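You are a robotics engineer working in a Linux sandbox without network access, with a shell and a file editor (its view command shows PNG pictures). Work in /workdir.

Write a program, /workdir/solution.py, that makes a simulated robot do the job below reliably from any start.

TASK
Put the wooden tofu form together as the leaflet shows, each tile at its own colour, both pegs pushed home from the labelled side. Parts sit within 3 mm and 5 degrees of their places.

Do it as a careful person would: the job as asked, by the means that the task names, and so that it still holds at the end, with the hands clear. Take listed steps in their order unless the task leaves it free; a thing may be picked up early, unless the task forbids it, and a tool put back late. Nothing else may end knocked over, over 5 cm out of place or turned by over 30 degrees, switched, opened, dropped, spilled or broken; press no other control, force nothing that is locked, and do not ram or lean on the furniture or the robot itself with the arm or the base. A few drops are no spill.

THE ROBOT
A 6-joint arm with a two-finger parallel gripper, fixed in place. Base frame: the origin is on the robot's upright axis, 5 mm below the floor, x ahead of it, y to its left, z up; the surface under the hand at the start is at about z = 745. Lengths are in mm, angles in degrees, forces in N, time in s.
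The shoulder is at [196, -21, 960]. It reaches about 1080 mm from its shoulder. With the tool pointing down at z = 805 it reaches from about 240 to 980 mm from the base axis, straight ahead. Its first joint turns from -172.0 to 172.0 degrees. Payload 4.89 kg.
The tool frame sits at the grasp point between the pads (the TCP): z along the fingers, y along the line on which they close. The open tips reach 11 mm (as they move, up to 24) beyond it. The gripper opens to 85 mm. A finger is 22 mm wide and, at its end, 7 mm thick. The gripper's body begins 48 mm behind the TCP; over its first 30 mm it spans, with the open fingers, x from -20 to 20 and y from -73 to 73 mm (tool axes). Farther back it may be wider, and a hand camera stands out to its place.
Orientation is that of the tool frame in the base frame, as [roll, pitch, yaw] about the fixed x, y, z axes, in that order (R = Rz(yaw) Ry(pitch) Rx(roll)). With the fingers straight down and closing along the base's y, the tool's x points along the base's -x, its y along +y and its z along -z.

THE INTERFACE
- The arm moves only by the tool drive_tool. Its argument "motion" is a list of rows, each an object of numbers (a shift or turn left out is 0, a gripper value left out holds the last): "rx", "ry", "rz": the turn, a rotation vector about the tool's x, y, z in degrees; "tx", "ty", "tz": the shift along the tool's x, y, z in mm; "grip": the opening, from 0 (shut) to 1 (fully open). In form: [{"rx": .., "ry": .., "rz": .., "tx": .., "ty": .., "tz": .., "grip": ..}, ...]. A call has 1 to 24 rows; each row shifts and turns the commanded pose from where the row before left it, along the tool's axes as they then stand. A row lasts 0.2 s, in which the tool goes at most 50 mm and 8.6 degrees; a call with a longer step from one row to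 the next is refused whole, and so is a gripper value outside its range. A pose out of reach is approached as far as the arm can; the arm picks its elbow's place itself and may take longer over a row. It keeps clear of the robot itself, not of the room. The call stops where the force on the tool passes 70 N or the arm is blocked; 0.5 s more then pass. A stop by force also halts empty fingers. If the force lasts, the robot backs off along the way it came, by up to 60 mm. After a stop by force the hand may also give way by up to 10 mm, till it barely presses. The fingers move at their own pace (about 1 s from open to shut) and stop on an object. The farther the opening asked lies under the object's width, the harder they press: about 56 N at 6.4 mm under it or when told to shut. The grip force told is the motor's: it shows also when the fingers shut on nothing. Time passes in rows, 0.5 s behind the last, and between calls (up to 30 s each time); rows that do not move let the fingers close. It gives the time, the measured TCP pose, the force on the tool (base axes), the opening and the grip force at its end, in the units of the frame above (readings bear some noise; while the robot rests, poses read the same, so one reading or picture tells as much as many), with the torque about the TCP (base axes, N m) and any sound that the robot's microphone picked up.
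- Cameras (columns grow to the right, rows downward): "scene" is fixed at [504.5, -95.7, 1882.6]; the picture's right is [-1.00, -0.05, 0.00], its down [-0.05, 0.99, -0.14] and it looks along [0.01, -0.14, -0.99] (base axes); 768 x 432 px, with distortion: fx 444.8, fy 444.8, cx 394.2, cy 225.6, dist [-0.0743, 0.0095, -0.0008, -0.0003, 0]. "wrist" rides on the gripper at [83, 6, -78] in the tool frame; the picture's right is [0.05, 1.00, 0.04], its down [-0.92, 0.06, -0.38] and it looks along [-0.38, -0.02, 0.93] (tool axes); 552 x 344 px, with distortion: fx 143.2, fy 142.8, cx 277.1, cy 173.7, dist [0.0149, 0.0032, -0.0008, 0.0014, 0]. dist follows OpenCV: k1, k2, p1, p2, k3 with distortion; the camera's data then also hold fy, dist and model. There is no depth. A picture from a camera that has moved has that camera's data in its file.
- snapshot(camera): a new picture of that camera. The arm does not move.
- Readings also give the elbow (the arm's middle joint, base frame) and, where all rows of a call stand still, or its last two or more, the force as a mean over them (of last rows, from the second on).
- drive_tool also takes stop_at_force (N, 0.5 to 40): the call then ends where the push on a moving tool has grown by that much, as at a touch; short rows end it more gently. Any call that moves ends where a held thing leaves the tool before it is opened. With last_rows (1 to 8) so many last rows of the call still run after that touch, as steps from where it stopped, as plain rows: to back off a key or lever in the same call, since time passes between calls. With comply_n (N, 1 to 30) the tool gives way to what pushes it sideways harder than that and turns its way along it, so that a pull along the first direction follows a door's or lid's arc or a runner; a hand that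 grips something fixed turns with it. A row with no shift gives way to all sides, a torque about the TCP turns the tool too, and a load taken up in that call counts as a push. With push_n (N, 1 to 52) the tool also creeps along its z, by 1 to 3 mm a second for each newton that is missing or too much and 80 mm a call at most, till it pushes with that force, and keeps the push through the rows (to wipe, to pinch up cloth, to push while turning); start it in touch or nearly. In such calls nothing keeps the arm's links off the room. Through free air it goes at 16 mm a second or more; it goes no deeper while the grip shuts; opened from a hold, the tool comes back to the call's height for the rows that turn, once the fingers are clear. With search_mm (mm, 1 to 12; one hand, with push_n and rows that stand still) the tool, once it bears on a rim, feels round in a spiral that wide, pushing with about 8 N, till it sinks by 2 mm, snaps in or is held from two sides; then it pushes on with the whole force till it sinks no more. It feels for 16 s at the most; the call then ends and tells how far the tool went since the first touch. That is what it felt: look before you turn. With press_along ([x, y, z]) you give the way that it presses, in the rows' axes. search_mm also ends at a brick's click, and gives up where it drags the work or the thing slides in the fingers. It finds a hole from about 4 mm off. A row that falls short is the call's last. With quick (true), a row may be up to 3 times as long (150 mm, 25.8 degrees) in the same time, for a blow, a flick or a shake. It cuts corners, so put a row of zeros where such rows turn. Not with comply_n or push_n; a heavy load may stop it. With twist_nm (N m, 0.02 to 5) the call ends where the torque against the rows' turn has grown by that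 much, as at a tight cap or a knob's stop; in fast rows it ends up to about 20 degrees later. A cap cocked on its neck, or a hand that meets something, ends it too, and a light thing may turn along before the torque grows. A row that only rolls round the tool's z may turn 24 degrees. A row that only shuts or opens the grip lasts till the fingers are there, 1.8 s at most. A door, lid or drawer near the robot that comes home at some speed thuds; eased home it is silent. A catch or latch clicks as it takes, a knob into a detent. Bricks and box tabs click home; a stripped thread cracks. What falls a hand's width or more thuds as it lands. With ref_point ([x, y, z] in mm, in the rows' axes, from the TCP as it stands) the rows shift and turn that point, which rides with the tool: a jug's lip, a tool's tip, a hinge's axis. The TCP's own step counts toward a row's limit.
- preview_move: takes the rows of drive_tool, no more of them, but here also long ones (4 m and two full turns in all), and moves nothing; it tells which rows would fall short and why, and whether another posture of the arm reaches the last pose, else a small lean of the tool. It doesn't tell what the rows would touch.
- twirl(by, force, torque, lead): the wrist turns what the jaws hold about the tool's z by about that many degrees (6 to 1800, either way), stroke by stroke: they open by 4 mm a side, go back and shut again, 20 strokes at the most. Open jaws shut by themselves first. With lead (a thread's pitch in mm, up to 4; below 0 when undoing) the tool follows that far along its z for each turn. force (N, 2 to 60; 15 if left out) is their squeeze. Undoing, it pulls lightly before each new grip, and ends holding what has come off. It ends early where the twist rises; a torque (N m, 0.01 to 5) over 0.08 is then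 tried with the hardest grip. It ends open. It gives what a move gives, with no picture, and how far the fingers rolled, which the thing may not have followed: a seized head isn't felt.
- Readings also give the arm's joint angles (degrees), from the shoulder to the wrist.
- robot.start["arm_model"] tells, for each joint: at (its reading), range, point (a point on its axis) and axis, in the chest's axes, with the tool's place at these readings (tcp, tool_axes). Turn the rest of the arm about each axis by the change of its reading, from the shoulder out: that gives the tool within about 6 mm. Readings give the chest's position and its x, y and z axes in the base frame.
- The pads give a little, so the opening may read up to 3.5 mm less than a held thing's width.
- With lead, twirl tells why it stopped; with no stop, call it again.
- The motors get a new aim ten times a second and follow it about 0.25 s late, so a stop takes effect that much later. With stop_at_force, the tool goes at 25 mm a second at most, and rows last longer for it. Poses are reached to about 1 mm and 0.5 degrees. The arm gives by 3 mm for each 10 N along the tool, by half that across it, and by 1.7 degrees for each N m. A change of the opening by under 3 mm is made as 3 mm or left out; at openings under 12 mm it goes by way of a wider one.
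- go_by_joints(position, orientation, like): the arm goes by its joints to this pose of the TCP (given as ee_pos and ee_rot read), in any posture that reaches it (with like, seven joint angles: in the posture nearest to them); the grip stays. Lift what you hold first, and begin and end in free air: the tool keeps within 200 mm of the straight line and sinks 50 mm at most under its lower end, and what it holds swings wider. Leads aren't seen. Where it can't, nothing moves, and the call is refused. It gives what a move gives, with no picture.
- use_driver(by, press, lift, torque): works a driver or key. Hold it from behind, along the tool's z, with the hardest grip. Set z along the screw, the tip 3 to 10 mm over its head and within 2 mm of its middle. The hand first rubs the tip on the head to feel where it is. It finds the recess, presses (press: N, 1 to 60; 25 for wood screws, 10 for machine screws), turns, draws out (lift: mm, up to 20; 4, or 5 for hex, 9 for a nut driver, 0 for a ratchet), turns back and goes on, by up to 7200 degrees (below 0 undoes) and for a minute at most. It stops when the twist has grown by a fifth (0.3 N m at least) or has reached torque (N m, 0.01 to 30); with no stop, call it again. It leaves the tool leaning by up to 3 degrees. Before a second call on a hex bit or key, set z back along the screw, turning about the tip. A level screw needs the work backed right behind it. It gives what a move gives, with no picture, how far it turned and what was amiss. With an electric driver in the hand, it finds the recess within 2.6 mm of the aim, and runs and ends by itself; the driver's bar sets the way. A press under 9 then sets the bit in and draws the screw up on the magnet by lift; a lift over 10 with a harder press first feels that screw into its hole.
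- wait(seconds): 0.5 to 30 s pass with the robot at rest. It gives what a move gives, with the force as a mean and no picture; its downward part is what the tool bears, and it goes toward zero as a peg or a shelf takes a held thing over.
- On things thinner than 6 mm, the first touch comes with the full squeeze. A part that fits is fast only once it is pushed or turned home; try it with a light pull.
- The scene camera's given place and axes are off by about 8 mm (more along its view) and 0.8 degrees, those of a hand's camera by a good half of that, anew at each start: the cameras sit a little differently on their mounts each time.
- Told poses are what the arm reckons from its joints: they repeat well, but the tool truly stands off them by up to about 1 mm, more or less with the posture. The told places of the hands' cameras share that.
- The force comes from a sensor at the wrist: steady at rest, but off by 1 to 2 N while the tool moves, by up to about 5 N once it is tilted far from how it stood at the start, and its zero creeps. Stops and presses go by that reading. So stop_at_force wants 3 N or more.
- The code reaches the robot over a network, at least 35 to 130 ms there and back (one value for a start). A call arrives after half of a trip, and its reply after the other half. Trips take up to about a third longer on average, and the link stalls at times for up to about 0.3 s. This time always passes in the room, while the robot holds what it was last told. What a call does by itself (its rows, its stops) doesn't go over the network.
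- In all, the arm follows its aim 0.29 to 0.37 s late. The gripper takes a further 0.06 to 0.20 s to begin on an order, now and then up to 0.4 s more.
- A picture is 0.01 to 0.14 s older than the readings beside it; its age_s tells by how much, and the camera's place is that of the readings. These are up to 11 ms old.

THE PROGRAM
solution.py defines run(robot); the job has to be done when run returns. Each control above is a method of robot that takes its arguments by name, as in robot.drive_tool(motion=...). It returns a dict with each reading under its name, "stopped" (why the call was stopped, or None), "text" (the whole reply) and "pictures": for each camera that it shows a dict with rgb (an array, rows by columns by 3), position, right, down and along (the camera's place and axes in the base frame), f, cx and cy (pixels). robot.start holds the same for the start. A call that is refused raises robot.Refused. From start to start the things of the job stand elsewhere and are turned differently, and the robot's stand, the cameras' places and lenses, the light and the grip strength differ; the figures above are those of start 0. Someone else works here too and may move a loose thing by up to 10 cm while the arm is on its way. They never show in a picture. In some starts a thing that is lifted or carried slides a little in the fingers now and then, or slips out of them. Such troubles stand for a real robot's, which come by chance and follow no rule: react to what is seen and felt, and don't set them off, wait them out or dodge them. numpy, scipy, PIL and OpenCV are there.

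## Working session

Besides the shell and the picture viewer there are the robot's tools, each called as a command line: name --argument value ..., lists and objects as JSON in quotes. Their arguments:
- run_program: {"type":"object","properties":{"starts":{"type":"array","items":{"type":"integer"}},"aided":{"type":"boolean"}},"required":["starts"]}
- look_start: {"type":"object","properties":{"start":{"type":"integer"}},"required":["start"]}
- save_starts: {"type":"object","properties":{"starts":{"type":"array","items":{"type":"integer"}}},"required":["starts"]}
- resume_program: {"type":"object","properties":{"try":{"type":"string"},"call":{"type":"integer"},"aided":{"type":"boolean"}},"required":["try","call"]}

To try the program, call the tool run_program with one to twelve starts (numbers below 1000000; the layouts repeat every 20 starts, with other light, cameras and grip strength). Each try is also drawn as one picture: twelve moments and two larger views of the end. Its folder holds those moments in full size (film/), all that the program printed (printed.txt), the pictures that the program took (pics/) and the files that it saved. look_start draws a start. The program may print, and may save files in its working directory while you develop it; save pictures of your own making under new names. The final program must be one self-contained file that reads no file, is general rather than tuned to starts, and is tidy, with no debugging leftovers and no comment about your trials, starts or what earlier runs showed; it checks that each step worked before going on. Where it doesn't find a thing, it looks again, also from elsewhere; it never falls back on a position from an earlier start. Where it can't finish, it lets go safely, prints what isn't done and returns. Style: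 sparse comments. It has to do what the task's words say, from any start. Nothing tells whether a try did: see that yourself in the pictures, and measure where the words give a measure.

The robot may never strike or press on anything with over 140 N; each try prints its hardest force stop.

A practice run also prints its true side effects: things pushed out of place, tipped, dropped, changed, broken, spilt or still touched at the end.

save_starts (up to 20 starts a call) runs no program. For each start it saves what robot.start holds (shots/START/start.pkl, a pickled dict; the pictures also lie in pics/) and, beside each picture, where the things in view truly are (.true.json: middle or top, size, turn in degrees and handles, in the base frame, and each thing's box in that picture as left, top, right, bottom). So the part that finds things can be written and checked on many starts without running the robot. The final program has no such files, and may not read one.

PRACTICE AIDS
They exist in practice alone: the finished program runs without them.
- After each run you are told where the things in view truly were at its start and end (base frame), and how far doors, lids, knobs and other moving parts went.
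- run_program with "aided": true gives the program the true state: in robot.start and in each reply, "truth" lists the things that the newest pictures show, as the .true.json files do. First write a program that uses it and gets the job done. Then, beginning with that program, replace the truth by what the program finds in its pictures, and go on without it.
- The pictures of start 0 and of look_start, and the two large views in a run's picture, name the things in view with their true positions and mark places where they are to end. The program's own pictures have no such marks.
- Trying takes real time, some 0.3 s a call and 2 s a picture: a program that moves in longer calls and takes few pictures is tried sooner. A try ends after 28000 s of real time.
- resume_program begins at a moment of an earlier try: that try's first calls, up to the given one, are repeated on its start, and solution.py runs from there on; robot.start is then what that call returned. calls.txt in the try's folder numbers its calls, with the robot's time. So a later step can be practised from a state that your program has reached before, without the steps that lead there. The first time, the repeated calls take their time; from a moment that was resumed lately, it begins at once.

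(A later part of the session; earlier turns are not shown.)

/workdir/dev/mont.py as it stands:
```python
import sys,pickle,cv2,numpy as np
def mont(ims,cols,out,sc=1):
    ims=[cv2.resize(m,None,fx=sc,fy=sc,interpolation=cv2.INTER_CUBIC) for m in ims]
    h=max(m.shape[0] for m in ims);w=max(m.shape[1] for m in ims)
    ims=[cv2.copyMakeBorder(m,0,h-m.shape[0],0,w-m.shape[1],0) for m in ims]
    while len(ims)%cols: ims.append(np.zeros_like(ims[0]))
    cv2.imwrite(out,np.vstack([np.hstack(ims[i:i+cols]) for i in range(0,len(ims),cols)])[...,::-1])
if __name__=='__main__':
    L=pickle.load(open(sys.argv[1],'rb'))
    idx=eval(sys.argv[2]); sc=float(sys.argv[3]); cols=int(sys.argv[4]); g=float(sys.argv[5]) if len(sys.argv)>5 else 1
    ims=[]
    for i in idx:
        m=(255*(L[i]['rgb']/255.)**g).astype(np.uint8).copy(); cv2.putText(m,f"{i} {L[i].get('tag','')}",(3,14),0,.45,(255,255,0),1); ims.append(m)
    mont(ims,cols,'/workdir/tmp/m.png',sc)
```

```bash
cd /workdir && cat src/c_vision.py; cat dev/hook.py dev/ld.py dev/resume.py dev/build.sh
```

```text
# ---------------------------------------------------------------- vision

FLAT = np.array([30, 30, 6, 0.05, 0.05, 20])
LOOSE = np.array([30, 30, 10, 20, 20, 20])


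def ramp(x, zero, one):
    return np.clip((x - zero) / (one - zero), 0, 1)


def told_pose(data):
    axes = np.transpose([data["right"], data["down"], data["along"]])
    return pose(Rotation.from_matrix(axes).as_matrix(), data["position"])


def sample(image, pixels, method=cv2.INTER_LINEAR):
    pixels = np.asarray(pixels, np.float32)
    values = cv2.remap(image, pixels.reshape(len(pixels), -1, 2), None, method)
    return values.reshape(pixels.shape[:-1] + image.shape[2:])


class Lens:
    """What is learnt about a camera: how it truly sits on its mount, and how it shows the colours."""

    def __init__(self):
        self.fix = np.eye(4)
        self.white = np.ones(3, np.float32)
        self.hue = {"red": 0.0, "dark": 18.0, "light": 32.0, "yellow": 50.0}

    def balance(self, image):
        hue, sat, val = cv2.split(cv2.cvtColor(image / self.white, cv2.COLOR_RGB2HSV))
        return (hue + 90) % 360 - 90, sat, val

    def learn(self, views):
        pixels = np.concatenate([cv2.blur(v.image, (3, 3))[::2, ::2].reshape(-1, 3) for v in views])
        grey = pixels[pixels.min(1) > 0.62 * pixels.max(1)]
        self.white = np.median(grey[grey.sum(1) > 0.75 * np.percentile(grey.sum(1), 97)], 0)
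        hue, sat, val = self.balance(pixels[None])
        typical = {"red": (abs(hue) < 14) & (sat > 0.62) & (val > 0.8),
                   "dark": (abs(hue - 16) < 12) & (sat > 0.42) & (abs(val - 0.6) < 0.15),
                   "light": (abs(hue - 34) < 11) & (abs(sat - 0.47) < 0.11) & (val > 0.95),
                   "yellow": (abs(hue - 51) < 10) & (sat > 0.63) & (val > 1.1)}
        self.hue.update({name: float(np.median(hue[m])) for name, m in typical.items() if m.sum() > 40})
        for view in views:
            view.masks = None

    def classify(self, image):
        hue, sat, val = self.balance(cv2.GaussianBlur(image, (0, 0), 0.7))
        red, dark, light, yellow = (self.hue[k] for k in ("red", "dark", "light", "yellow"))
        chroma = sat * val
        warm = ramp(sat, 0.12, 0.34) * ramp(chroma, 0.04, 0.1) * (abs(hue - 20) < 55)
        is_red = ramp((dark - hue) / max(dark - red, 8) + (chroma - 0.45) * (chroma > 0.3), 0.35, 0.75)
        is_red *= ramp(chroma, 0.12, 0.24)
        is_yellow = ramp((hue - light) / max(yellow - light, 8) + 2 * (sat - 0.6) * (sat > 0.45), 0.4, 0.8)
        is_light = ramp((hue - dark) / max(light - dark, 8) + 0.9 * (val - 0.55), 0.3, 0.7)
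        wood = warm * (1 - is_red) * (1 - is_yellow)
        ground = np.clip(cv2.dilate(cv2.blur(val * (1 - warm), (9, 9)), np.ones((61, 61))), 0.6, 1.1)
        return {"warm": warm, "red": warm * is_red, "yellow": warm * is_yellow,
                "light": wood * is_light, "dark": wood * (1 - is_light),
                "green": ramp(sat, 0.12, 0.34) * ramp(chroma, 0.04, 0.1) * (abs(hue - 128) < 42),
                "blue": ramp(sat, 0.08, 0.2) * ramp(chroma, 0.04, 0.08) * (abs(hue - 208) < 35),
                "black": ramp(val / ground, 0.75, 0.4) * ramp(chroma, 0.14, 0.08),
                "bare": ramp(sat, 0.2, 0.12) * ramp(val, 0.45, 0.6)}


class View:
    """A picture, with the camera's pose and (for the hand camera) the tool's."""

    def __init__(self, data, lens, tool=None, gap=None):
        self.data, self.lens, self.tool, self.gap = data, lens, tool, gap
        self.image = data["rgb"].astype(np.float32)
        self.told = told_pose(data)
        self.focal = np.array([data["f"], data.get("fy", data["f"])])
        self.size = np.array(self.image.shape[1::-1])
        self.masks = None
        self.fingers = None if tool is None else finger_boxes(gap) + np.array([[-1.5, 0.2, -1], [1.5, -0.2, 0]])

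    def from_hand(self):
        """The same picture with the tool's frame for the world."""
        twin = View(self.data, self.lens, np.eye(4), self.gap)
        twin.told, twin.masks = inv(self.tool) @ self.told, self.masks
        return twin

    @property
    def T(self):
        return self.told @ self.lens.fix

    def mask(self, colour):
        self.masks = self.masks or self.lens.classify(self.image)
        return self.masks[colour]

    def project(self, points):
        q = apply(inv(self.T), points)
        x, y = np.moveaxis(q[..., :2] / np.maximum(q[..., 2:], 1e-2), -1, 0).clip(-3, 3)
        k1, k2, p1, p2, k3 = self.data.get("dist", np.zeros(5))
        r = np.minimum(x * x + y * y, 1.2 * ((self.size / 2 / self.focal) ** 2).sum())
        radial = 1 + r * (k1 + r * (k2 + r * k3))
        bent = [x * radial + 2 * p1 * x * y + p2 * (r + 2 * x * x), y * radial + 2 * p2 * x * y + p1 * (r + 2 * y * y)]
        return np.stack(bent, -1) * self.focal + [self.data["cx"], self.data["cy"]]

    def shows(self, points, bodies=()):
        pixels = self.project(points)
        seen = ((pixels > 4) & (pixels < self.size - 5)).all(1)
        screens = [(b.T, b.shape.boxes) for b in bodies] + ([] if self.tool is None else [(self.tool, self.fingers)])
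        eye = self.T[:3, 3]
        for T, boxes in screens:
            back = inv(T)
            seen[seen] = ~blocked(apply(back, eye), apply(back, points[seen]), boxes)
        return seen


class Trace:
    """The edge points of a body that a view shows."""

    def __init__(self, view, body, others, outline, resting):
        shape = body.shape
        eye = apply(inv(body.T), view.T[:3, 3])
        outward = shape.one + shape.other
        facing = [((eye - shape.points) * n).sum(1) > 0 for n in (shape.one, shape.other)]
        keep = facing[0] | facing[1]
        if outline:
            keep = shape.convex & (facing[0] != facing[1])
            keep[keep] = ~blocked(eye, (shape.sharp + outward)[keep], shape.boxes, np.inf)
            keep |= shape.painted
        elif resting:
            keep &= apply(body.T, shape.sharp)[:, 2] > body.foot + 1.5
        self.wanted = keep.sum()
        keep[keep] = view.shows(apply(body.T, (shape.sharp + 0.1 * outward)[keep]), [body, *others])
        self.view, self.index = view, np.flatnonzero(keep)
        self.update(body)
        if not outline and len(self.index):
            # Edges that lie close together in the picture blur into one.
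            across, along = self.normal @ self.pixels.T, self.tangent @ self.pixels.T
            edge = shape.edge[self.index]
            close = (abs(across - np.diag(across)[:, None]) < 2.8) & (abs(along - np.diag(along)[:, None]) < 2.5)
            self.index = self.index[~(close & (edge != edge[:, None]) & (abs(self.normal @ self.normal.T) > 0.7)).any(1)]
            self.update(body)

    def update(self, body):
        shape, i = body.shape, self.index
        places = apply(body.T, shape.points[i] + [0 * shape.along[i], shape.along[i], shape.one[i] + shape.other[i]])
        self.points = places[0]
        self.pixels, ahead, outside = self.view.project(places)
        self.tangent = unit(ahead - self.pixels)
        self.normal = self.tangent @ [[0, 1], [-1, 0]]
        self.normal *= np.where(((outside - self.pixels) * self.normal).sum(1) < 0, -1, 1)[:, None]

    def profile(self, image, offsets, method):
        line = self.pixels[:, None] + self.normal[:, None] * offsets[:, None]
        return sum(sample(image, line + s * self.tangent[:, None], method) for s in (-1, 0, 1)) / 3

    def measure(self, reach, colour=None):
        """Offset in pixels and strength of the nearest edge: of the colour's patch, or of any kind."""
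        if colour:
            offsets = np.arange(-reach - 3, reach + 3.1)
            values = self.profile(self.view.mask(colour), offsets, cv2.INTER_LINEAR)
            slope = (values[:, :-4] + values[:, 1:-3] - values[:, 3:-1] - values[:, 4:]) / 1.6
            offsets, step = offsets[3:-3], 1.0
        else:
            offsets = np.arange(-reach - 1, reach + 1.1, 0.5)
            values = self.profile(self.view.image, offsets, cv2.INTER_CUBIC)
            slope = norm(values[:, 2:] - values[:, :-2], axis=2) / (0.13 * self.view.lens.white.mean())
            offsets, step = offsets[2:-2], 0.5
        before, peak, after = slope[:, :-2], slope[:, 1:-1], slope[:, 2:]
        merit = ((peak >= before) & (peak > after) & (peak > 0.22)) * np.sqrt(abs(peak)) * np.exp(-(offsets / reach) ** 2)
        best = np.arange(len(merit)), merit.argmax(1)
        before, peak, after = before[best], peak[best], after[best]
        fine = np.clip(0.5 * (before - after) / np.minimum(before - 2 * peak + after, -1e-6), -0.5, 0.5)
        return offsets[best[1]] + step * fine, np.minimum(peak, 1) * (merit[best] > 0)

    def gradient(self):
        """How the points' pixels move along their normals as the points move in the world."""
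        T = self.view.T
        q = apply(inv(T), self.points)
        n = self.normal * self.view.focal / q[:, 2:]
        return np.c_[n, -(n * q[:, :2]).sum(1) / q[:, 2]] @ T[:3, :3].T


def neighbours(body, bodies, margin=90):
    room = norm(body.shape.size) / 2 + margin
    return [b for b in bodies if b is not body and norm(b.centre - body.centre) < room + norm(b.shape.size) / 2]


def fit(body, views, spread, others=(), coarse=(), fine=(3, 2, 2), calibrate=False, resting=True, pivot=None):
    """Moves a body till its edges lie on those in the views; spread is how far each of six ways may go.

    coarse and fine list search widths in pixels, for the colour's outline and for all edges.
    With calibrate, the kit's scale and the camera's place on its mount are fitted too.
    """
    start, lens = body, views[0].lens
    pivot = body.centre if pivot is None else pivot
    others = neighbours(body, others)
    stiff = np.diag(np.r_[spread, [5, 5, 5, 0.5, 0.5, 0.5, 0.05] if calibrate else []] ** -2.0)
    state = np.r_[np.zeros(6), np.r_[unscrew(lens.fix), 0] if calibrate else []]
    for reach, colour in [(r, body.colour) for r in coarse] + [(r, None) for r in fine]:
        rows, errors, weights = [], [], []
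        for view in views:
            trace = Trace(view, body, others, colour is not None, resting)
            if len(trace.index) < 4:
                continue
            error, strength = trace.measure(reach, colour)
            g = trace.gradient()
            columns = [g, np.radians(np.cross(trace.points - pivot - state[:3], g))]
            if calibrate:
                axes, eye = view.T[:3, :3], view.T[:3, 3]
                columns += [-g @ axes, -np.radians(np.cross(trace.points - eye, g)) @ axes,
                            (g * (trace.points - body.T[:3, 3])).sum(1, keepdims=True)]
            rows.append(np.hstack(columns))
            errors.append(error)
            _, edge, points = np.unique(body.shape.edge[trace.index], return_inverse=True, return_counts=True)
            weights.append(strength ** 2 * (0.6 if colour else 3) / (1 + points[edge] / 12))
        if not rows:
            break
        rows, errors, weights = map(np.concatenate, (rows, errors, weights))
        step = np.zeros(len(state))
        for width in (0.6, 0.35, 0.2, 0.2):
            weighted = rows.T * weights / (1 + ((errors - rows @ step) / (width * reach)) ** 2) ** 1.5
            step = np.linalg.solve(weighted @ rows + stiff, weighted @ errors - stiff @ state)
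        state = state + step
        body = start.at(about(pivot, screw(state)) @ start.T)
        if calibrate:
            lens.fix = screw(state[6:12])
            body.shape = Shape(body.kind, start.shape.scale * (1 + state[12]))
    body = body.at(body.T)
    body.score = match(body, views, others)
    return body


def match(body, views, others=()):
    """The share of a body's outline that the views bear out, in colour and edge."""
    good = count = wanted = 0
    for view in views:
        trace = Trace(view, body, others, True, True)
        wanted += trace.wanted
        if len(trace.index):
            error, strength = trace.measure(2.5)
            inside = trace.profile(view.mask(body.colour), np.array([-2.5, -1.5]), cv2.INTER_LINEAR).max(1)
            good += (ramp(inside, 0.2, 0.6) * ramp(strength, 0.2, 0.45) * ramp(abs(error), 1.8, 0.8)).sum()
            count += len(trace.index)
    return good / max(count, 0.12 * wanted, 8)


def agreement(body, views, others=(), resting=True):
    """How exactly all edges of a body lie on edges in the views, with each direction given its say."""
    good, count = np.zeros(3), np.zeros(3)
    for view in views:
        trace = Trace(view, body, neighbours(body, others), False, resting)
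        if len(trace.index):
            error, strength = trace.measure(2)
            direction = abs(body.shape.along[trace.index]).argmax(1)
            good += np.bincount(direction, ramp(strength, 0.1, 0.5) * ramp(abs(error), 1.2, 0.3), 3)
            count += np.bincount(direction, minlength=3)
    say = count / (count + 20)
    return (good / np.maximum(count, 1)) @ say / max(say.sum(), 0.5)


def best_views(point, views, count, others=()):
    near = point + np.r_[np.eye(3), -np.eye(3)[:2]] * 20

    def merit(view):
        ray = view.T[:3, 3] - point
        return view.shows(near, others).mean() ** 2 * ray[2] / norm(ray) ** 2

    return [v for v in sorted(views, key=merit, reverse=True)[:count] if merit(v) > 0]


class Plan:
    """A map from above of a square patch, on which the views agree about colours at a height."""

    def __init__(self, views, centre, half, cell=2.0):
        self.views, self.cell = views, cell
        self.count = int(2 * half / cell / 8 + 1) * 8
        self.origin = np.asarray(centre[:2]) - self.count * cell / 2
        self.layers = {}

    def layer(self, colour, z):
        key = colour, round(z)
        if key not in self.layers:
            line = (np.arange(self.count // 4) * 4 + 1.5) * self.cell
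            x, y = np.meshgrid(line + self.origin[0], line + self.origin[1])
            grid = np.stack([x, y, np.full_like(x, z)], -1)
            total, weights = 0.0, 1e-9
            for view in self.views:
                ray = view.T[:3, 3] - grid
                seen = view.shows(grid.reshape(-1, 3)).reshape(x.shape)
                weight = cv2.erode(seen.astype(np.float32), None) * ramp(unit(ray)[..., 2], 0.5, 0.85)
                weight, pixels = (cv2.resize(a.astype(np.float32), None, fx=4, fy=4) for a in (weight, view.project(grid)))
                total, weights = total + weight * sample(view.mask(colour), pixels), weights + weight
            self.layers[key] = (total / weights).astype(np.float32)
        return self.layers[key]

    def read(self, colour, z, points):
        return sample(self.layer(colour, z), (points[..., :2] - self.origin) / self.cell)

    def guesses(self, body, floor, count, known=()):
        """Likely poses of a body that rests at a height on the face that it has downward now."""
        body = body.at(shift(np.r_[-body.centre[:2], floor - body.foot]) @ body.T)
        boxes = np.sort(apply(body.T, body.shape.solids), 1)
        heights = [boxes[1, 1, 2]] if body.kind == "base" else np.unique(boxes[:2, 1, 2].round() - 1)
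        lo, hi = boxes.min((0, 1)) - 12, boxes.max((0, 1)) + 12
        x, y = (a.ravel() for a in np.meshgrid(np.arange(lo[0], hi[0], 1.1), np.arange(lo[1], hi[1], 1.1)))
        pad = int(norm(hi[:2] - lo[:2]) / self.cell)
        layers, probes = [], []
        for level, z in enumerate(heights):
            layers.append(np.pad(ramp(self.layer(body.colour, z), 0.3, 0.85), pad))
            cut = boxes[(boxes[:, 0, 2] < z) & (boxes[:, 1, 2] >= z)][..., :2]
            depth = box_distance(np.c_[x, y], cut)
            for sign, where in ((1, depth < -1.5), (-1, abs(depth - 2.5 * self.cell) < self.cell)):
                chosen = np.random.default_rng(0).choice(np.flatnonzero(where), 60)
                probes += [(x[i], y[i], level, sign / 60 / len(heights)) for i in chosen]
        layers, probes = np.array(layers), np.array(probes)
        stride = 2 if body.shape.size[0] > 150 else 1
        cells = np.argwhere(layers[0, ::stride, ::stride] > 0.5) * stride
        places = np.c_[self.origin + (cells[:, ::-1] - pad) * self.cell, np.full(len(cells), heights[0] - 2)]
        free = cv2.erode(layers[0], np.ones((int(min(hi[:2] - lo[:2]) / self.cell) + 2,) * 2))[tuple(cells.T)] < 0.5
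        for other in known:
            free[free] = box_distance(apply(inv(other.T), places[free]), other.shape.solids) > 1
        cells, places = cells[free], places[free, :2]
        if not len(cells):
            return []
        flat = cells @ [layers.shape[2], 1]
        period = PERIOD[body.kind] if body.up[2] else 360
        yaws = np.arange(0, period, min(7.5, 300 * self.cell / body.shape.size.max()))
        scores = []
        for yaw in yaws:
            u, v = (probes[:, :2] @ turn(Z * yaw)[:2, :2].T / self.cell).round().astype(int).T
            offsets = probes[:, 2].astype(int) * layers[0].size + v * layers.shape[2] + u
            scores.append(layers.ravel()[flat[:, None] + offsets] @ probes[:, 3].astype(np.float32))
        score, yaw = np.max(scores, 0), yaws[np.argmax(scores, 0)]
        found = []
        while len(found) < count and score.max() > 0.25:
            i = score.argmax()
            found.append(body.at(shift(np.r_[places[i], 0]) @ turn(Z * yaw[i]) @ body.T))
            found[-1].score = score[i]
            local = (places - places[i]) @ turn(Z * yaw[i])[:2, :2]
            score[(abs(local) < (hi - lo)[:2] / 2 - 8).all(1)] = 0
        return found


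def refine(guess, views, others=(), coarse=(8, 5, 3), count=4):
    """Fits a resting part, lying flat if that does as well as lying askew."""
    views = best_views(guess.centre, views, count, neighbours(guess, others))
    if not views:
        return guess.at(guess.T)
    askew = fit(guess, views, LOOSE, others, coarse)
    flat = fit((askew if askew.tilt < 6 else guess).levelled(), views, FLAT, others, coarse[1:])
    return flat if flat.score > askew.score - (0.05 if askew.tilt < 2.5 else 0) else askew


def overlaps(body, others):
    points = apply(body.T, body.shape.skin[::3] * 0.8 + body.shape.centre * 0.2)
    return any((box_distance(apply(inv(b.T), points), b.shape.boxes) < 0).mean() > 0.2
               for b in neighbours(body, others, 0))


FACES = {"side": [X * 90, X * 180], "cross": [X * 90, X * 180], "bar": [X * 90], "tile": [X * 90],
         "block": [X * 90], "peg": [Y * 90, Y * -90, Y * 180, X * 90]}


def detect(plan, model, floors, count, known, fallen=False, least=0.6):
    """Up to count parts like the model, upright or (if fallen) on any face."""
    faces = [np.zeros(3)] + (FACES[model.kind] if fallen else [])
    guesses = [g for face in faces for z in floors for g in plan.guesses(model.at(turn(face)), z, count + 2, known)]
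    fits = []
    for guess in sorted(guesses, key=lambda g: -g.score)[:3 * count + 3 * len(faces)]:
        sure = [b for b in fits if b.score > 0.9 and not fallen]
        if len(sure) < count and not overlaps(guess, sure):
            fits.append(refine(guess, plan.views, [*known, *sure]))
    found = []
    for body in sorted(fits, key=lambda b: -b.score):
        if body.score > least and min(floors) - 5 < body.foot < max(floors) + 8 and not overlaps(body, [*known, *found]):
            found.append(body)
    return found[:count]


def label_colours(base, views):
    """For each cell, how much of each tile colour its label shows."""
    points = apply(base.T, np.array([[x, -63, 26.2] for x in CELLS]) * base.shape.scale)
    seen = [view.shows(points, [base]) for view in views]
    total = sum(np.array([sample(v.mask(c), v.project(points)) * s for c in TILE_COLOURS]) for v, s in zip(views, seen))
    return (total / np.maximum(np.sum(seen, 0), 1)).T


def detect_base(views, centre, half, table, scales):
    """The best fit of the base, with its labels on its -y side, or None."""
    plan = Plan(views, centre, half, cell=4.0)
    guesses = [g for s in scales for g in plan.guesses(Body(Shape("base", s), np.eye(4)), table, 2)]
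    fits = []
    for guess in sorted(guesses, key=lambda g: -g.score)[:3]:
        near = best_views(guess.centre, views, 4)
        if near:
            base = fit(guess, near, FLAT * [1, 1, 3, 1, 1, 1], coarse=(12, 8, 5, 3), fine=())
            base.T = max((base.T, base.T @ turn(Z * 180)), key=lambda T: label_colours(base.at(T), near).sum())
            base.score += guess.score + label_colours(base, near).max(1).mean()
            fits.append(base)
    return max(fits, key=lambda b: b.score, default=None)




import pickle, time, traceback
np.set_printoptions(suppress=True, precision=2, linewidth=200)
_L = dict(log=[], notes=[], truth=None)
_job = [None]
def _cmp(b):
    tr = [t for t in _L['truth'] or [] if b.kind in t['name']]
    if not tr: return ''
    t = min(tr, key=lambda t: norm(t['centre'] - b.centre))
    return f"[vs truth {apply(b.T, Z * b.shape.size[2] / 2) - t['centre']} y{wrap(heading(b.T[:3, 0]) - t['yaw'], PERIOD[b.kind]):.1f} t{b.tilt:.0f}/{t['tilt']}]"
def note(*w):
    s = ' '.join(f'{x:.2f}' if isinstance(x, (float, np.floating)) else _cmp(x) if isinstance(x, Body) else str(x).replace('np.float64', '') for x in w)
    _L['notes'].append(f"{_job[0].arm.reply['clock']:.0f}s p{len(_L['log']) - 1} " + ' '.join(s.split()).join(['  ' * s.startswith(' '), '']))
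_print = print
def print(*w):
    note('PRINT', *w); _print(*w)
_picture = Arm.picture
def _pic(self):
    v = _picture(self); j = _job[0]
    f = lambda b: (b.kind, b.colour, b.T, b.shape.scale)
    _L['log'].append(dict(v.data, tool=v.tool, gap=v.gap, fix=self.lens.fix, white=self.lens.white, hue=dict(self.lens.hue), truth=_L['truth'],
                          bodies=[f(b) for b in j.bodies()], held=j.held and f(j.held), tag=''))
    return v
Arm.picture = _pic
class _Spy:
    def __init__(s, r): s.r = r; s.start = r.start; s.Refused = r.Refused
    def __getattr__(s, n):
        def call(**k):
            o = getattr(s.r, n)(**k)
            if o.get('truth') and n == 'snapshot': _L['truth'] = o['truth']
            for l in o['text'].splitlines():
                if 'sound' in l or 'heard' in l: note('SOUND', l)
            return o
        return call
_init = Bench.__init__
def _i(self, r): _job[0] = self; _init(self, r)
Bench.__init__ = _i
_run = run
def run(robot):
    t = time.time()
    try: _run(_Spy(robot))
    except Exception: print(traceback.format_exc()[-700:])
    _print('filled', sum(s.filled for s in _job[0].slots), 'real', round(time.time() - t), 'cpu', round(time.process_time()))
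    open('notes.txt', 'w').write('\n'.join(_L['notes']) + '\n')
    for l in _L['log']: l['rgb'] = None
    pickle.dump(_L, open('log.pkl', 'wb'))
RESUME = None
if RESUME:
    def _assemble(self):
        l = pickle.loads(RESUME[0])
        L = self.arm.lens; L.fix, L.white, L.hue = l['fix'], l['white'], l['hue']
        sc = l['bodies'][0][3]
        self.shapes = {k: Shape(k, sc) for k in DRAWINGS}
        B = [Body(self.shapes[k], T, c) for k, c, T, _ in l['bodies']]
        self.base = B[0]; self.table = self.base.foot
        self.slots = make_slots(self.shapes, TILE_COLOURS)
        n = 0
        for s in self.slots:
            s.filled = any(alike(b, s.part) and norm(b.T[:3, 3] - (self.base.T @ s.seat)[:3, 3]) < 4 for b in B[1:]); n += s.filled
        self.loose = B[1 + n:]
        if l['held']: self.held = Body(self.shapes[l['held'][0]], l['held'][2], l['held'][1])
    Assembler.survey = _assemble
import os;os.environ['OMP_NUM_THREADS']='1'
import sys,pickle,time,glob
sys.path.insert(0,'/workdir/dev')
exec(''.join(open(f).read() for f in sorted(glob.glob('/workdir/src/*.py'))))
np.set_printoptions(suppress=True,precision=2,linewidth=170)
from mont import mont
def load(run):
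    run=glob.glob(f'/workdir/runs/{run}*')[0]
    d=pickle.load(open(run+'/log.pkl','rb'));pics=sorted(glob.glob(run+'/pics/*_wrist.png'),key=lambda p:int(os.path.basename(p).split('_')[0]))[-len(d['log']):]
    lens=Lens();last=d['log'][-1];lens.fix,lens.white,lens.hue=last['fix'],last['white'],last['hue']
    V=[];sh={}
    def B(t):
        k=(t[0],t[3])
        if k not in sh: sh[k]=Shape(*k)
        return Body(sh[k],t[2],t[1])
    for l,p in zip(d['log'],pics):
        l['rgb']=cv2.imread(p)[...,::-1];v=View(l,lens,l['tool'],l['gap']);v.bodies=[B(t) for t in l['bodies']];v.held=l['held'] and B(l['held']);v.truth=l['truth'];v.file=p;V.append(v)
    return V
def overlay(v,bodies=None,sc=2,at=None,half=70):
    if bodies is None: bodies=v.bodies+([v.held.at(v.tool@v.held.T)] if v.held else [])
    m=cv2.resize((255*(v.image/255.)**.7).astype(np.uint8),None,fx=sc,fy=sc,interpolation=cv2.INTER_CUBIC)
    for b in bodies:
        P=apply(b.T,b.shape.sharp+.1*(b.shape.one+b.shape.other))
        for x,y in ((v.project(P[v.shows(P,bodies)])+.5)*sc-.5).round().astype(int): m[y,x]=(0,255,255)
    if at is not None:
        x,y=np.clip(v.project(at),half,v.size-half).astype(int)*sc;m=m[y-half*sc:y+half*sc,x-half*sc:x+half*sc]
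    return m
def classes(v):
    C=dict(red=(255,0,0),yellow=(255,255,0),light=(255,190,130),dark=(130,50,20),green=(0,200,0),blue=(60,120,255),black=(255,0,255),bare=(120,120,120))
    return np.clip(sum(v.mask(k)[...,None]*np.array(c) for k,c in C.items()),0,255).astype(np.uint8)
if __name__=='__main__':
    V=load(sys.argv[1]);sc=int(os.environ.get('SC',2))
    mont([overlay(V[int(i)],[] if os.environ.get('RAW') else None,sc) for i in sys.argv[2:]],int(os.environ.get('C',2)),'/workdir/tmp/o.png',1)
# usage: resume.py RUN PICTURE_INDEX : builds dev solution that takes its state from that picture; prints the call number
import sys,pickle,glob,os
os.system('sh /workdir/dev/build.sh dev')
run=glob.glob(f'/workdir/runs/{sys.argv[1]}*')[0];d=pickle.load(open(run+'/log.pkl','rb'));i=int(sys.argv[2])
pics=sorted(glob.glob(run+'/pics/*_wrist.png'),key=lambda p:int(os.path.basename(p).split('_')[0]))[-len(d['log']):]
l={k:d['log'][i][k] for k in ('fix','white','hue','bodies','held')}
s=open('/workdir/solution.py').read().replace('RESUME = None','RESUME = '+repr((pickle.dumps(l),)))
open('/workdir/solution.py','w').write(s+''.join(open(f).read() for f in sys.argv[3:]))
print(os.path.basename(run),[c for c in open(run+'/calls.txt') if 'snapshot' in c][i-len(d['log'])])
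cd /workdir; cat src/*.py > solution.py; [ "$1" = dev ] && cat dev/hook.py >> solution.py; python3 -c "import solution"; rm -rf __pycache__
```

```bash
cd /workdir && for s in 1 6; do echo == $s; cut -c1-170 runs/012_start$s/notes.txt | grep -v "aligned\|  base " | awk '/red tile/{f=1} f' | head -60; done
```

```text
== 1
284s p48 red tile
289s p50   seen 1.00 0.00 0.16 [-0.18 -0.01 0.28 -0. 0. 0.16]
289s p50   plan 2.19 61.10 [ 0. 0. 27.58] 0.00
304s p51   pre-grasp 0.97 [vs truth [ 0.55 0.07 -0.13] y0.0 t0/0]
309s p51   at grasp [-0.78 -0.49 -0.63 0.2 -0. 0.11]
310s p51   gap 45.20 45.10 44.00 [-0.19 -0.46 0.09]
322s p52   held 0 | 0.73 [0.27 0.27 0. 0. 0.19] | 0.73 [0.11 0.24 0.27 0.02 0.16] | 0.77 [ 0.4 0.44 -0.42 1.02 0.17] | 0.77 [ 0.39 0.43 -0.4 0.99 0.17]
325s p52 stopped: stopped in row 2: the held thing left the tool; the commanded pose is now the measured one
325s p52 PRINT red tile: the part slipped out of the fingers
325s p52 red tile
352s p63 stock [('cross', (0.83)), ('block', (0.95)), ('block', (0.92)), ('peg', (1.0)), ('peg', (1.0)), ('tile', (0.89)), ('cross', (0.77)), ('cross', (0.72)), ('cross',
359s p65   seen 0.91 10.09 18.83 [ 0.29 -0.03 0.52 0.75 -2.39 -0.38]
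359s p65   plan 24.60 61.10 [ 0. 0. 27.58] 0.00
369s p66   pre-grasp 0.81 [vs truth [ 0.54 -0.04 0.15] y0.5 t10/169]
372s p66   at grasp [ 0.11 0.5 -28.43 -0.43 -0.14 0.01]
372s p66 PRINT red tile: the fingers met something beside the part
372s p66 red tile
380s p68   seen 0.88 10.91 18.07 [-0.21 0.1 -0.22 -0.59 -1.29 0.17]
380s p68   plan 27.95 61.10 [ 0. 7.44 27.58] 0.00
391s p69   pre-grasp 0.84 [vs truth [ 0.03 -0.35 -0.11] y0.7 t11/169]
393s p69   at grasp [ 5.31 -1.2 -31.18 0.94 0.2 0.03]
393s p69 PRINT red tile: the fingers met something beside the part
== 6
253s p37 red tile
259s p39   seen 1.00 0.00 -0.07 [ 0.25 -0.32 -0.03 0. -0. 0. ]
259s p39   plan 2.19 62.73 [ 0. 0. 27.52] 0.00
270s p40   pre-grasp 1.00 [vs truth [-0.27 -0.15 -0.06] y-0.1 t0/0]
274s p40   at grasp [-0.08 0.14 -0.02 -0.1 -0.1 -0.13]
276s p40   gap 46.80 46.73 73.10 [ 0.08 -0.12 0.37]
283s p40 stopped: stopped in row 15: the held thing left the tool; the commanded pose is now the measured one
283s p40 PRINT red tile: the part slipped out of the fingers
283s p40 red tile
315s p51 stock [('cross', (0.87)), ('cross', (0.85)), ('cross', (0.8)), ('block', (0.94)), ('block', (0.91)), ('peg', (1.0)), ('tile', (0.95)), ('cross', (0.78)), ('peg',
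321s p53   seen 0.95 10.18 -0.41 [ 0.1 0.25 -0.42 -0.03 0.98 0.38]
321s p53   plan 2.45 62.73 [ 7.71 0. 27.52] 0.00
334s p54   pre-grasp 0.86 [vs truth [-0.25 -0.37 0.43] y-0.1 t9/170]
338s p54   at grasp [ 0.02 0.35 0.51 -0.01 0.01 -0.27]
340s p54   gap 47.20 46.73 73.40 [0.4 0.32 0.48]
347s p55   held 0 | 0.75 [ 0.6 -0.14 0. 0. -0.07] | 0.79 [ 0.27 0.04 0.62 0.03 -0.16] | 0.79 [ 0.45 -0.09 0.27 0.66 -0.16] | 0.78 [ 0.45 -0.09 0.27 0.66 -0.16]
353s p56   held 0 | 0.78 [ 0.08 0.02 0. 0. -0.11] | 0.83 [-0.15 0.13 0.42 0.03 -0.18] | 0.82 [-0.19 0.13 0.44 0.27 -0.2 ] | 0.83 [-0.19 0.13 0.45 0.25 -0.19]
361s p56   feel 0 [ 0.13 0.18 43.11] [ 0.13 0.18 43.11] [0.8 0.1 0.9] [-0.01 0.13 -0.02]
366s p56   feel 1 [-0.33 0.11 43.5 ] [-0.33 0.11 43.5 ] [0. 0.3 0.7] [-0.03 0.05 -0.03]
373s p56   feel 2 [ 0.19 -0.58 43.44] [ 0.19 -0.58 43.44] [0.7 0. 1. ] [-0.02 0.12 -0.01]
374s p57   held 0 | 0.81 [ 0.03 0.12 0. 0. -0.09] | 0.86 [-0.22 0.21 0.47 -0.01 -0.17] | 0.86 [-0.27 0.23 0.54 -0.05 -0.19] | 0.86 [-0.27 0.23 0.54 -0.05 -0.19]
380s p57   feel 3 [ 0.54 0.12 43.38] [ 0.54 0.12 43.38] [0.3 0.5 1.2] [-0.1 0.04 -0.02]
385s p57   feel 4 [-0.88 0.19 43.41] [-0.88 0.19 43.41] [1.1 0.4 0.9] [-0.04 0.17 -0.01]
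390s p57   feel 5 [ 0.59 -0.06 43.21] [ 0.59 -0.06 43.21] [0.8 0.6 0.6] [-0.09 0.1 -0.02]
391s p58   held 0 | 0.79 [ 0.12 -0.02 0. 0. 0.01] | 0.83 [-0.11 0.04 0.42 -0.06 -0.02] | 0.83 [-0.15 0.06 0.53 -0.45 -0.02] | 0.83 [-0.16 0.06 0.54 -0.46 -0.02]
396s p58   feel 6 [-0.02 0.19 42.98] [-0.02 0.19 42.98] [0.8 0.1 0.5] [-0.02 0.1 -0.01]
399s p58   feel 7 [-0.61 -0.76 43.08] [-0.61 -0.76 43.08] [0.7 0.5 1.1] [-0.09 0.09 0. ]
408s p58   feel 8 [ 1.34 0.08 43.08] [ 1.34 0.08 43.08] [0.2 0.1 1. ] [ 0. 0.04 -0.02]
409s p59   held 0 | 0.80 [-0.11 0.05 0. 0. -0.05] | 0.84 [-0.32 0.09 0.37 0.02 -0.11] | 0.84 [-0.4 0.09 0.43 0.2 -0.12] | 0.84 [-0.39 0.09 0.42 0.2 -0.11]
418s p59   feel 9 [-1.03 0.56 43.54] [-1.03 0.56 43.54] [0.4 0.5 0.5] [-0.08 0.07 -0.03]
422s p59   feel 10 [ 0.58 -0.91 43.84] [ 0.58 -0.91 43.84] [0.3 0.5 0.9] [-0.06 0.07 -0.02]
427s p59   feel 11 [ 0.73 1.19 43.14] [ 0.73 1.19 43.14] [1.1 0.3 1.1] [-0.04 0.17 -0.02]
428s p60   held 0 | 0.79 [-0. 0.01 0. 0. -0.02] | 0.84 [-0.22 0.03 0.4 0.03 -0.08] | 0.84 [-0.27 0.05 0.42 0.25 -0.1 ] | 0.84 [-0.28 0.05 0.42 0.25 -0.1 ]
436s p60   feel 12 [-1.09 -0.3 43.04] [-1.09 -0.3 43.04] [0.2 0.5 0.8] [-0.09 0.01 -0.01]
442s p60   feel 13 [ 1.06 -0.18 43.68] [ 1.06 -0.18 43.68] [0.2 0.9 0.9] [-0.14 0.05 -0.01]
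448s p60   feel 14 [-0.6 0.96 42.79] [-0.6 0.96 42.79] [0.2 0. 0.8] [-0.02 0.04 0. ]
449s p61   held 0 | 0.81 [ 0.01 0.07 0. 0. -0.02] | 0.86 [-0.25 0.12 0.48 -0.03 -0.11] | 0.86 [-0.3 0.13 0.55 -0.16 -0.12] | 0.86 [-0.3 0.13 0.56 -0.17 -0.12]
453s p61   feel 15 [-0.01 -1.08 43.03] [-0.01 -1.08 43.03] [0.5 0.1 1.1] [-0.02 0.08 0.01]
460s p61   feel 16 [ 0.5 0.93 42.98] [ 0.5 0.93 42.98] [0.8 0. 1.4] [0. 0.1 0.01]
466s p61   feel 17 [-0.89 -0.14 43.52] [-0.89 -0.14 43.52] [ 0.3 -0.1 1.3] [0.02 0.03 0. ]
468s p62   held 1 | 0.84 [-0.03 0.04 0. 0. -0.05] | 0.91 [-0.27 0.12 0.45 0. -0.13] | 0.91 [-0.32 0.14 0.5 0.02 -0.14] | 0.91 [-0.31 0.14 0.5 0.03 -0.14]
475s p62   feel 18 [ 1.07 -1.25 42.93] [ 1.07 -1.25 42.93] [0. 0.5 0.7] [-0.08 0.03 -0.04]
483s p62   feel 19 [-0.3 1.47 42.58] [-0.3 1.47 42.58] [0.5 0.3 1.8] [-0.04 0.04 -0.01]
489s p62   feel 20 [-0.87 -1.1 42.62] [-0.87 -1.1 42.62] [ 0.2 -0.2 0.7] [ 0.05 0.03 -0.02]
490s p63   held 0 | 0.86 [-0.08 0.05 0. 0. -0.13] | 0.86 [-0.12 0.05 0.04 0.04 -0.13] | 0.83 [-0.14 0.03 -0.07 0.66 -0.11] | 0.83 [-0.13 0.03 -0.08 0.67 -0.11]
495s p63   feel 21 [ 1.56 0.13 42.87] [ 1.56 0.13 42.87] [0.5 0.6 1.2] [-0.1 0.1 -0.01]
502s p63   feel 22 [-1.4 0.64 42.42] [-1.4 0.64 42.42] [0.5 0.3 0.7] [-0.05 0.05 0. ]
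509s p63   feel 23 [ 0.55 -1.53 42.73] [ 0.55 -1.53 42.73] [0.5 0.7 1.3] [-0.12 0.07 -0.02]
510s p64   held 0 | 0.83 [ 0.14 -0.03 0. -0. -0.02] | 0.82 [ 0.11 -0.03 0.05 -0.01 -0.02] | 0.83 [ 0.17 -0.04 0.02 -0.14 0. ] | 0.83 [ 0.16 -0.04 0.03 -0.14 -0. ]
513s p64   feel 24 [ 0.78 1.29 42.34] [ 0.78 1.29 42.34] [0.5 0.4 1.1] [-0.07 0.05 0. ]
520s p64   feel 25 [-1.58 -0.73 42.98] [-1.58 -0.73 42.98] [0.8 0.5 1.1] [-0.1 0.11 -0.04]
527s p64   feel 26 [ 1.52 -0.36 42.58] [ 1.52 -0.36 42.58] [0.5 0. 1.2] [-0.03 0.06 0. ]
528s p65   held 0 | 0.79 [-0.01 -0.01 0. -0. -0.01] | 0.79 [-0.04 -0.01 0.05 -0.02 -0. ] | 0.78 [-0.02 -0.02 0.06 -0.14 0.02] | 0.78 [-0.02 -0.02 0.06 -0.14 0.02]
533s p65   feel 27 [-0.63 1.87 42.3 ] [-0.63 1.87 42.3 ] [0.4 0.6 1.1] [-0.1 0.08 0.01]
541s p65   feel 28 [-0.13 -1.48 43.16] [-0.13 -1.48 43.16] [0.6 0.5 1.3] [-0.13 0.04 -0.01]
551s p65   feel 29 [ 1.9 1.2 42.5] [ 1.9 1.2 42.5] [0.6 0.7 0.9] [-0.11 0.05 0. ]
552s p66   held 0 | 0.91 [-0.02 0.04 -0. 0. -0.04] | 0.91 [-0.01 0.04 -0.01 0.01 -0.04] | 0.91 [-0.01 0.04 -0.04 0.12 -0.04] | 0.92 [-0.01 0.04 -0.04 0.12 -0.04]
556s p66   feel 30 [-1.48 0.94 42.4 ] [-1.48 0.94 42.4 ] [0.4 0.1 1.4] [-0.03 0.05 -0.01]
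564s p66   feel 31 [ 0.92 -1.42 42.9 ] [ 0.92 -1.42 42.9 ] [0.7 0. 0.9] [-0.01 0.11 0. ]
574s p66   feel 32 [ 0.3 1.55 42.65] [ 0.3 1.55 42.65] [0.2 0.4 0.9] [-0.06 0.06 0. ]
```

```bash
cd /workdir && for s in 2 3 11; do echo == $s; grep "stock" runs/012_start$s/notes.txt | head -2 | cut -c1-330; cut -c1-170 runs/012_start$s/notes.txt | tail -22; done
```

```text
== 2
49s p16 stock [('bar', (0.83)), ('side', (0.89)), ('block', (0.96)), ('block', (0.92)), ('block', (0.89)), ('peg', (0.97)), ('peg', (0.93)), ('tile', (0.9)), ('tile', (0.8)), ('tile', (0.91)), ('side', (0.69)), ('cross', (0.77)), ('cross', (0.72)), ('cross', (0.72))]
159s p34 stock [('block', (0.96)), ('block', (0.92)), ('block', (0.89)), ('peg', (0.93)), ('tile', (0.9)), ('tile', (0.8)), ('tile', (0.91)), ('cross', (0.77)), ('cross', (0.72)), ('cross', (0.72)), ('bar', (0.82)), ('peg', (1.0)), ('side', (0.94))]
462s p67   at grasp [-0.02 0.02 -0.47 0.1 0. 0.17]
464s p67   gap 10.40 10.50 35.70 [0.53 0.34 1.01]
471s p68   held 0 | 0.86 [-0.01 0.03 0. -0. 0.13] | 0.86 [-0.06 0.03 0.17 -0.04 0.13] | 0.85 [-0.07 0.04 -0.08 -0.22 0.1 ] | 0.55 [5.06 0.05 1.46 9.56 0.1 ]
471s p68   base 0.88 0.74 [ 0.04 -0.28 -0.12 -0.04]
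477s p69   held 0 | 0.67 [ 0.05 0.05 0. 0. -0.02] | 0.68 [-0.01 0.03 0.25 0.04 -0.02] | 0.67 [-0.05 -0.02 0.77 0.29 0. ] | 0.46 [ 5.92 0.01 1.4 0.04 -0.07]
477s p69   base 0.89 0.71 [ 0.08 0.41 0.14 -0.01]
478s p69   aligned [ 0.14 0.27 51.05] [ 0.12 0.06 56.24] [0. 0.]
486s p69   feel 0 [-0.18 0.22 19.61] [-0.21 0.16 16.89] [-0.5 -0.2 0.5] [ 0.03 -0.08 0.01]
490s p69   seated [-0.18 0.08 0.43] [-0.1 0.08 0.57] [ 0. -0.1 1.4] [ 0.01 -0.01 0. ]
501s p71   base 0.72 0.74 [-0.03 -0.3 -0.02 -0.06]
501s p71   inspect 0.93 [ 0.35 0.69 -0.55 0.91 -0.32 -0.15] [vs truth [ 0.33 0.16 -0.74] y-0.1 t1/0]
501s p71 cross board
506s p73   seen 0.58 0.00 8.09 [ 0.26 -0.09 -0.21 -0. -0. 0.18]
506s p73 stock [('peg', (0.93)), ('peg', (1.0)), ('bar', (0.98)), ('block', (0.99)), ('block', (0.86)), ('block', (0.95)), ('cross', (0.78)), ('cross', (0.65))]
511s p75   seen 0.75 10.70 7.36 [ 0.16 -0.12 0.13 10.7 -0.17 0.09]
511s p75 PRINT cross board: there is no room to take the part
511s p75 cross board
515s p77   seen 0.74 8.02 8.11 [ 1.07 -0.22 -1.08 -2.69 -0.3 -0.17]
515s p77 PRINT cross board: there is no room to take the part
515s p77 cross board
519s p79   seen 0.73 8.20 7.42 [-0.39 0.04 0.68 0.17 0.01 0.18]
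519s p79 PRINT cross board: there is no room to take the part
== 3
82s p27 stock [('bar', (0.93)), ('side', (0.98)), ('side', (0.95)), ('cross', (0.9)), ('cross', (0.79)), ('block', (0.99)), ('block', (0.99)), ('block', (0.98)), ('peg', (1.0)), ('peg', (0.99)), ('tile', (0.99)), ('tile', (0.96)), ('tile', (0.99)), ('cross', (0.89)), ('cross', (0.66))]
698s p97 stock [('peg', (0.99)), ('peg', (1.0)), ('bar', (0.91)), ('block', (1.0)), ('block', (0.99)), ('block', (0.96)), ('cross', (0.96))]
621s p82   pre-grasp 0.98 [vs truth [ 0.1 -0.28 0.6 ] y-0.3 t0/0]
626s p82   at grasp [-0.42 0.09 -0.1 0.1 -0.2 0.01]
628s p82   gap 9.60 9.69 66.00 [ 0.04 -0.18 0.45]
636s p83   held 1 | 0.75 [-0.26 -0.15 -0. 0. -0.04] | 0.90 [-0.36 -0.15 -0.6 0.02 -0.05] | 0.91 [-0.43 -0.15 -0.24 1.44 -0.06] | 0.91 [-0.43 -0.15 -0.24 1.45 -0.06]
636s p83   base 0.93 0.92 [-0.39 0.05 -0.27 0.07]
642s p84   held 0 | 0.95 [-0.17 -0.02 0. -0. -0. ] | 0.95 [-0.16 -0.01 0.19 0.01 -0.02] | 0.95 [-0.18 -0.01 0.35 0.63 -0.01] | 0.95 [-0.18 -0.01 0.35 0.62 -0.02]
642s p84   base 0.93 0.93 [ 0.22 0.19 0.26 -0.04]
648s p84   aligned [-0.05 -0.05 47.13] [ 0.17 -0.27 52.26] [0. 0.]
655s p84   feel 0 [ 0.66 -0.04 18.5 ] [ 0.88 -0.08 16.43] [ 1. 1. -0.2] [-0.09 0.02 -0.01]
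659s p84   seated [0.22 0.24 0.36] [0.45 0.24 0.41] [0.1 0.3 0.1] [-0.07 -0.01 0.02]
670s p86   base 0.84 0.88 [ 0.27 -0.24 0.03 0.01]
670s p86   inspect 0.90 [ 0.39 0.17 0.01 0.53 -0.26 -0.2 ] [vs truth [0.06 0.28 1.18] y0.1 t1/0]
670s p86 cross board
698s p97 stock [('peg', (0.99)), ('peg', (1.0)), ('bar', (0.91)), ('block', (1.0)), ('block', (0.99)), ('block', (0.96)), ('cross', (0.96))]
704s p99   seen 0.95 34.61 7.33 [-0.12 0.41 0.21 0.03 0.23 -0.27]
704s p99 PRINT cross board: there is no room to take the part
704s p99 cross board
708s p101   seen 0.96 34.60 6.96 [-0.2 -0.15 -0.15 0.02 0.12 -0.16]
708s p101 PRINT cross board: there is no room to take the part
708s p101 cross board
712s p103   seen 0.95 34.74 7.23 [ 0.01 0.07 0.08 -0.15 -0.05 0.19]
712s p103 PRINT cross board: there is no room to take the part
== 11
82s p27 stock [('bar', (0.97)), ('side', (0.97)), ('side', (0.94)), ('cross', (0.85)), ('cross', (0.84)), ('cross', (0.79)), ('block', (1.0)), ('block', (0.98)), ('block', (0.95)), ('peg', (0.99)), ('tile', (0.97)), ('tile', (0.9)), ('tile', (0.98)), ('cross', (0.7))]
617s p78 stock [('block', (1.0)), ('peg', (0.99)), ('bar', (0.97)), ('block', (0.98)), ('cross', (0.72)), ('block', (0.97)), ('cross', (0.75)), ('peg', (0.64))]
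650s p82   held 0 | 0.88 [-0.28 0.03 -0. -0. 0.06] | 0.92 [-0.3 0.09 -0.93 -0.05 0.07] | 0.92 [-0.3 0.1 -1.04 -0.22 0.06] | 0.92 [-0.3 0.09 -1.04 -0.22 0.06]
650s p82   base 0.79 0.92 [ 0.3 -0.03 0.17 0.01]
656s p83   held 1 | 0.83 [ 0.09 0.03 -0. 0. -0.04] | 0.90 [-0.01 0.11 -0.99 -0.04 -0.01] | 0.92 [ 0. 0.09 -1.13 -0.57 -0.03] | 0.92 [ 0. 0.08 -1.13 -0.58 -0.03]
656s p83   base 0.91 0.93 [-0.01 0.14 0.33 0.02]
659s p83   aligned [ 0.07 -0.44 46.76] [ 0.36 -0.21 52.02] [0. 0.]
664s p83   feel 0 [-0.24 -0.04 19.14] [ 0.05 0.17 24.09] [-0.2 0.2 -0.7] [-0.01 -0.05 0.02]
667s p83   aligned [-0.1 -0.03 22.54] [ 0.19 0.19 27.49] [-0.24 0.22]
669s p83   feel 1 [ 0.49 -0.17 19.52] [ 0.68 -0.17 19.39] [-0.3 0.3 -0.4] [0.04 0.04 0.02]
674s p83   aligned [-0.43 -0.33 20.14] [-0.24 -0.15 24.69] [0. 0.]
676s p83   feel 2 [-0.82 -0.14 19.19] [-0.64 -0.07 16.52] [ 0.2 0.1 -0.2] [0.01 0.03 0.02]
680s p83   seated [-1.08 -0.11 1.09] [-0.89 -0.1 0.45] [ 0.4 -0.3 0.2] [0.03 0.03 0.03]
690s p85   base 0.88 0.92 [-0.24 -0.03 -0.15 -0.03]
690s p85   inspect 0.43 [-0.33 1.33 -0.38 1.04 0.24 0.32] [vs truth [-0.3 0.55 -1.43] y-0.0 t1/0]
690s p85 cross board
695s p87   seen 0.73 0.00 7.53 [ 0.19 -0.22 0.31 0. -0. 0.05]
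695s p87 PRINT cross board: there is no room to take the part
695s p87 cross board
699s p89   seen 0.69 0.00 6.85 [-0.1 0.02 0.69 -0. 0. 0.03]
699s p89 PRINT cross board: there is no room to take the part
699s p89 cross board
704s p91   seen 0.71 0.00 7.68 [ 0.24 0.01 -0.84 0. -0. -0.15]
704s p91 PRINT cross board: there is no room to take the part
```

```bash
cd /workdir && SC=2 C=2 python3 dev/ld.py 012_start2 74 75 && cp tmp/o.png tmp/a.png && SC=2 C=2 python3 dev/ld.py 012_start11 86 87 && cp tmp/o.png tmp/b.png; grep -n "PRINT\|stopped" runs/012_start*/notes.txt | cut -c1-200
```

```text
runs/012_start1/notes.txt:58:325s p52 stopped: stopped in row 2: the held thing left the tool; the commanded pose is now the measured one
runs/012_start1/notes.txt:59:325s p52 PRINT red tile: the part slipped out of the fingers
runs/012_start1/notes.txt:66:372s p66 PRINT red tile: the fingers met something beside the part
runs/012_start1/notes.txt:72:393s p69 PRINT red tile: the fingers met something beside the part
runs/012_start11/notes.txt:138:695s p87 PRINT cross board: there is no room to take the part
runs/012_start11/notes.txt:141:699s p89 PRINT cross board: there is no room to take the part
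runs/012_start11/notes.txt:144:704s p91 PRINT cross board: there is no room to take the part
runs/012_start2/notes.txt:105:511s p75 PRINT cross board: there is no room to take the part
runs/012_start2/notes.txt:108:515s p77 PRINT cross board: there is no room to take the part
runs/012_start2/notes.txt:111:519s p79 PRINT cross board: there is no room to take the part
runs/012_start3/notes.txt:118:606s p79 PRINT cross board: the fingers met something beside the part
runs/012_start3/notes.txt:137:704s p99 PRINT cross board: there is no room to take the part
runs/012_start3/notes.txt:140:708s p101 PRINT cross board: there is no room to take the part
runs/012_start3/notes.txt:143:712s p103 PRINT cross board: there is no room to take the part
runs/012_start35/notes.txt:77:501s p97 stopped: stopped in row 5: the held thing left the tool; the commanded pose is now the measured one
runs/012_start35/notes.txt:78:501s p97 PRINT yellow tile: the part slipped out of the fingers
runs/012_start35/notes.txt:86:564s p111 stopped: stopped in row 5: the held thing left the tool; the commanded pose is now the measured one
runs/012_start35/notes.txt:87:564s p111 PRINT yellow tile: the part slipped out of the fingers
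runs/012_start5/notes.txt:40:197s p33 PRINT green tile: the part is no longer where it was
runs/012_start6/notes.txt:56:283s p40 stopped: stopped in row 15: the held thing left the tool; the commanded pose is now the measured one
runs/012_start6/notes.txt:57:283s p40 PRINT red tile: the part slipped out of the fingers
runs/012_start6/notes.txt:175:616s p69 PRINT red tile: the part doesn't go in
runs/012_start7/notes.txt:41:279s p61 PRINT green tile: the fingers met something beside the part
runs/012_start7/notes.txt:48:304s p64 PRINT green tile: the fingers didn't close on the part
runs/012_start7/notes.txt:338:1176s p179 PRINT locking peg: the peg doesn't go in
runs/012_start8/notes.txt:192:939s p114 PRINT press bar: the part is no longer where it was
```

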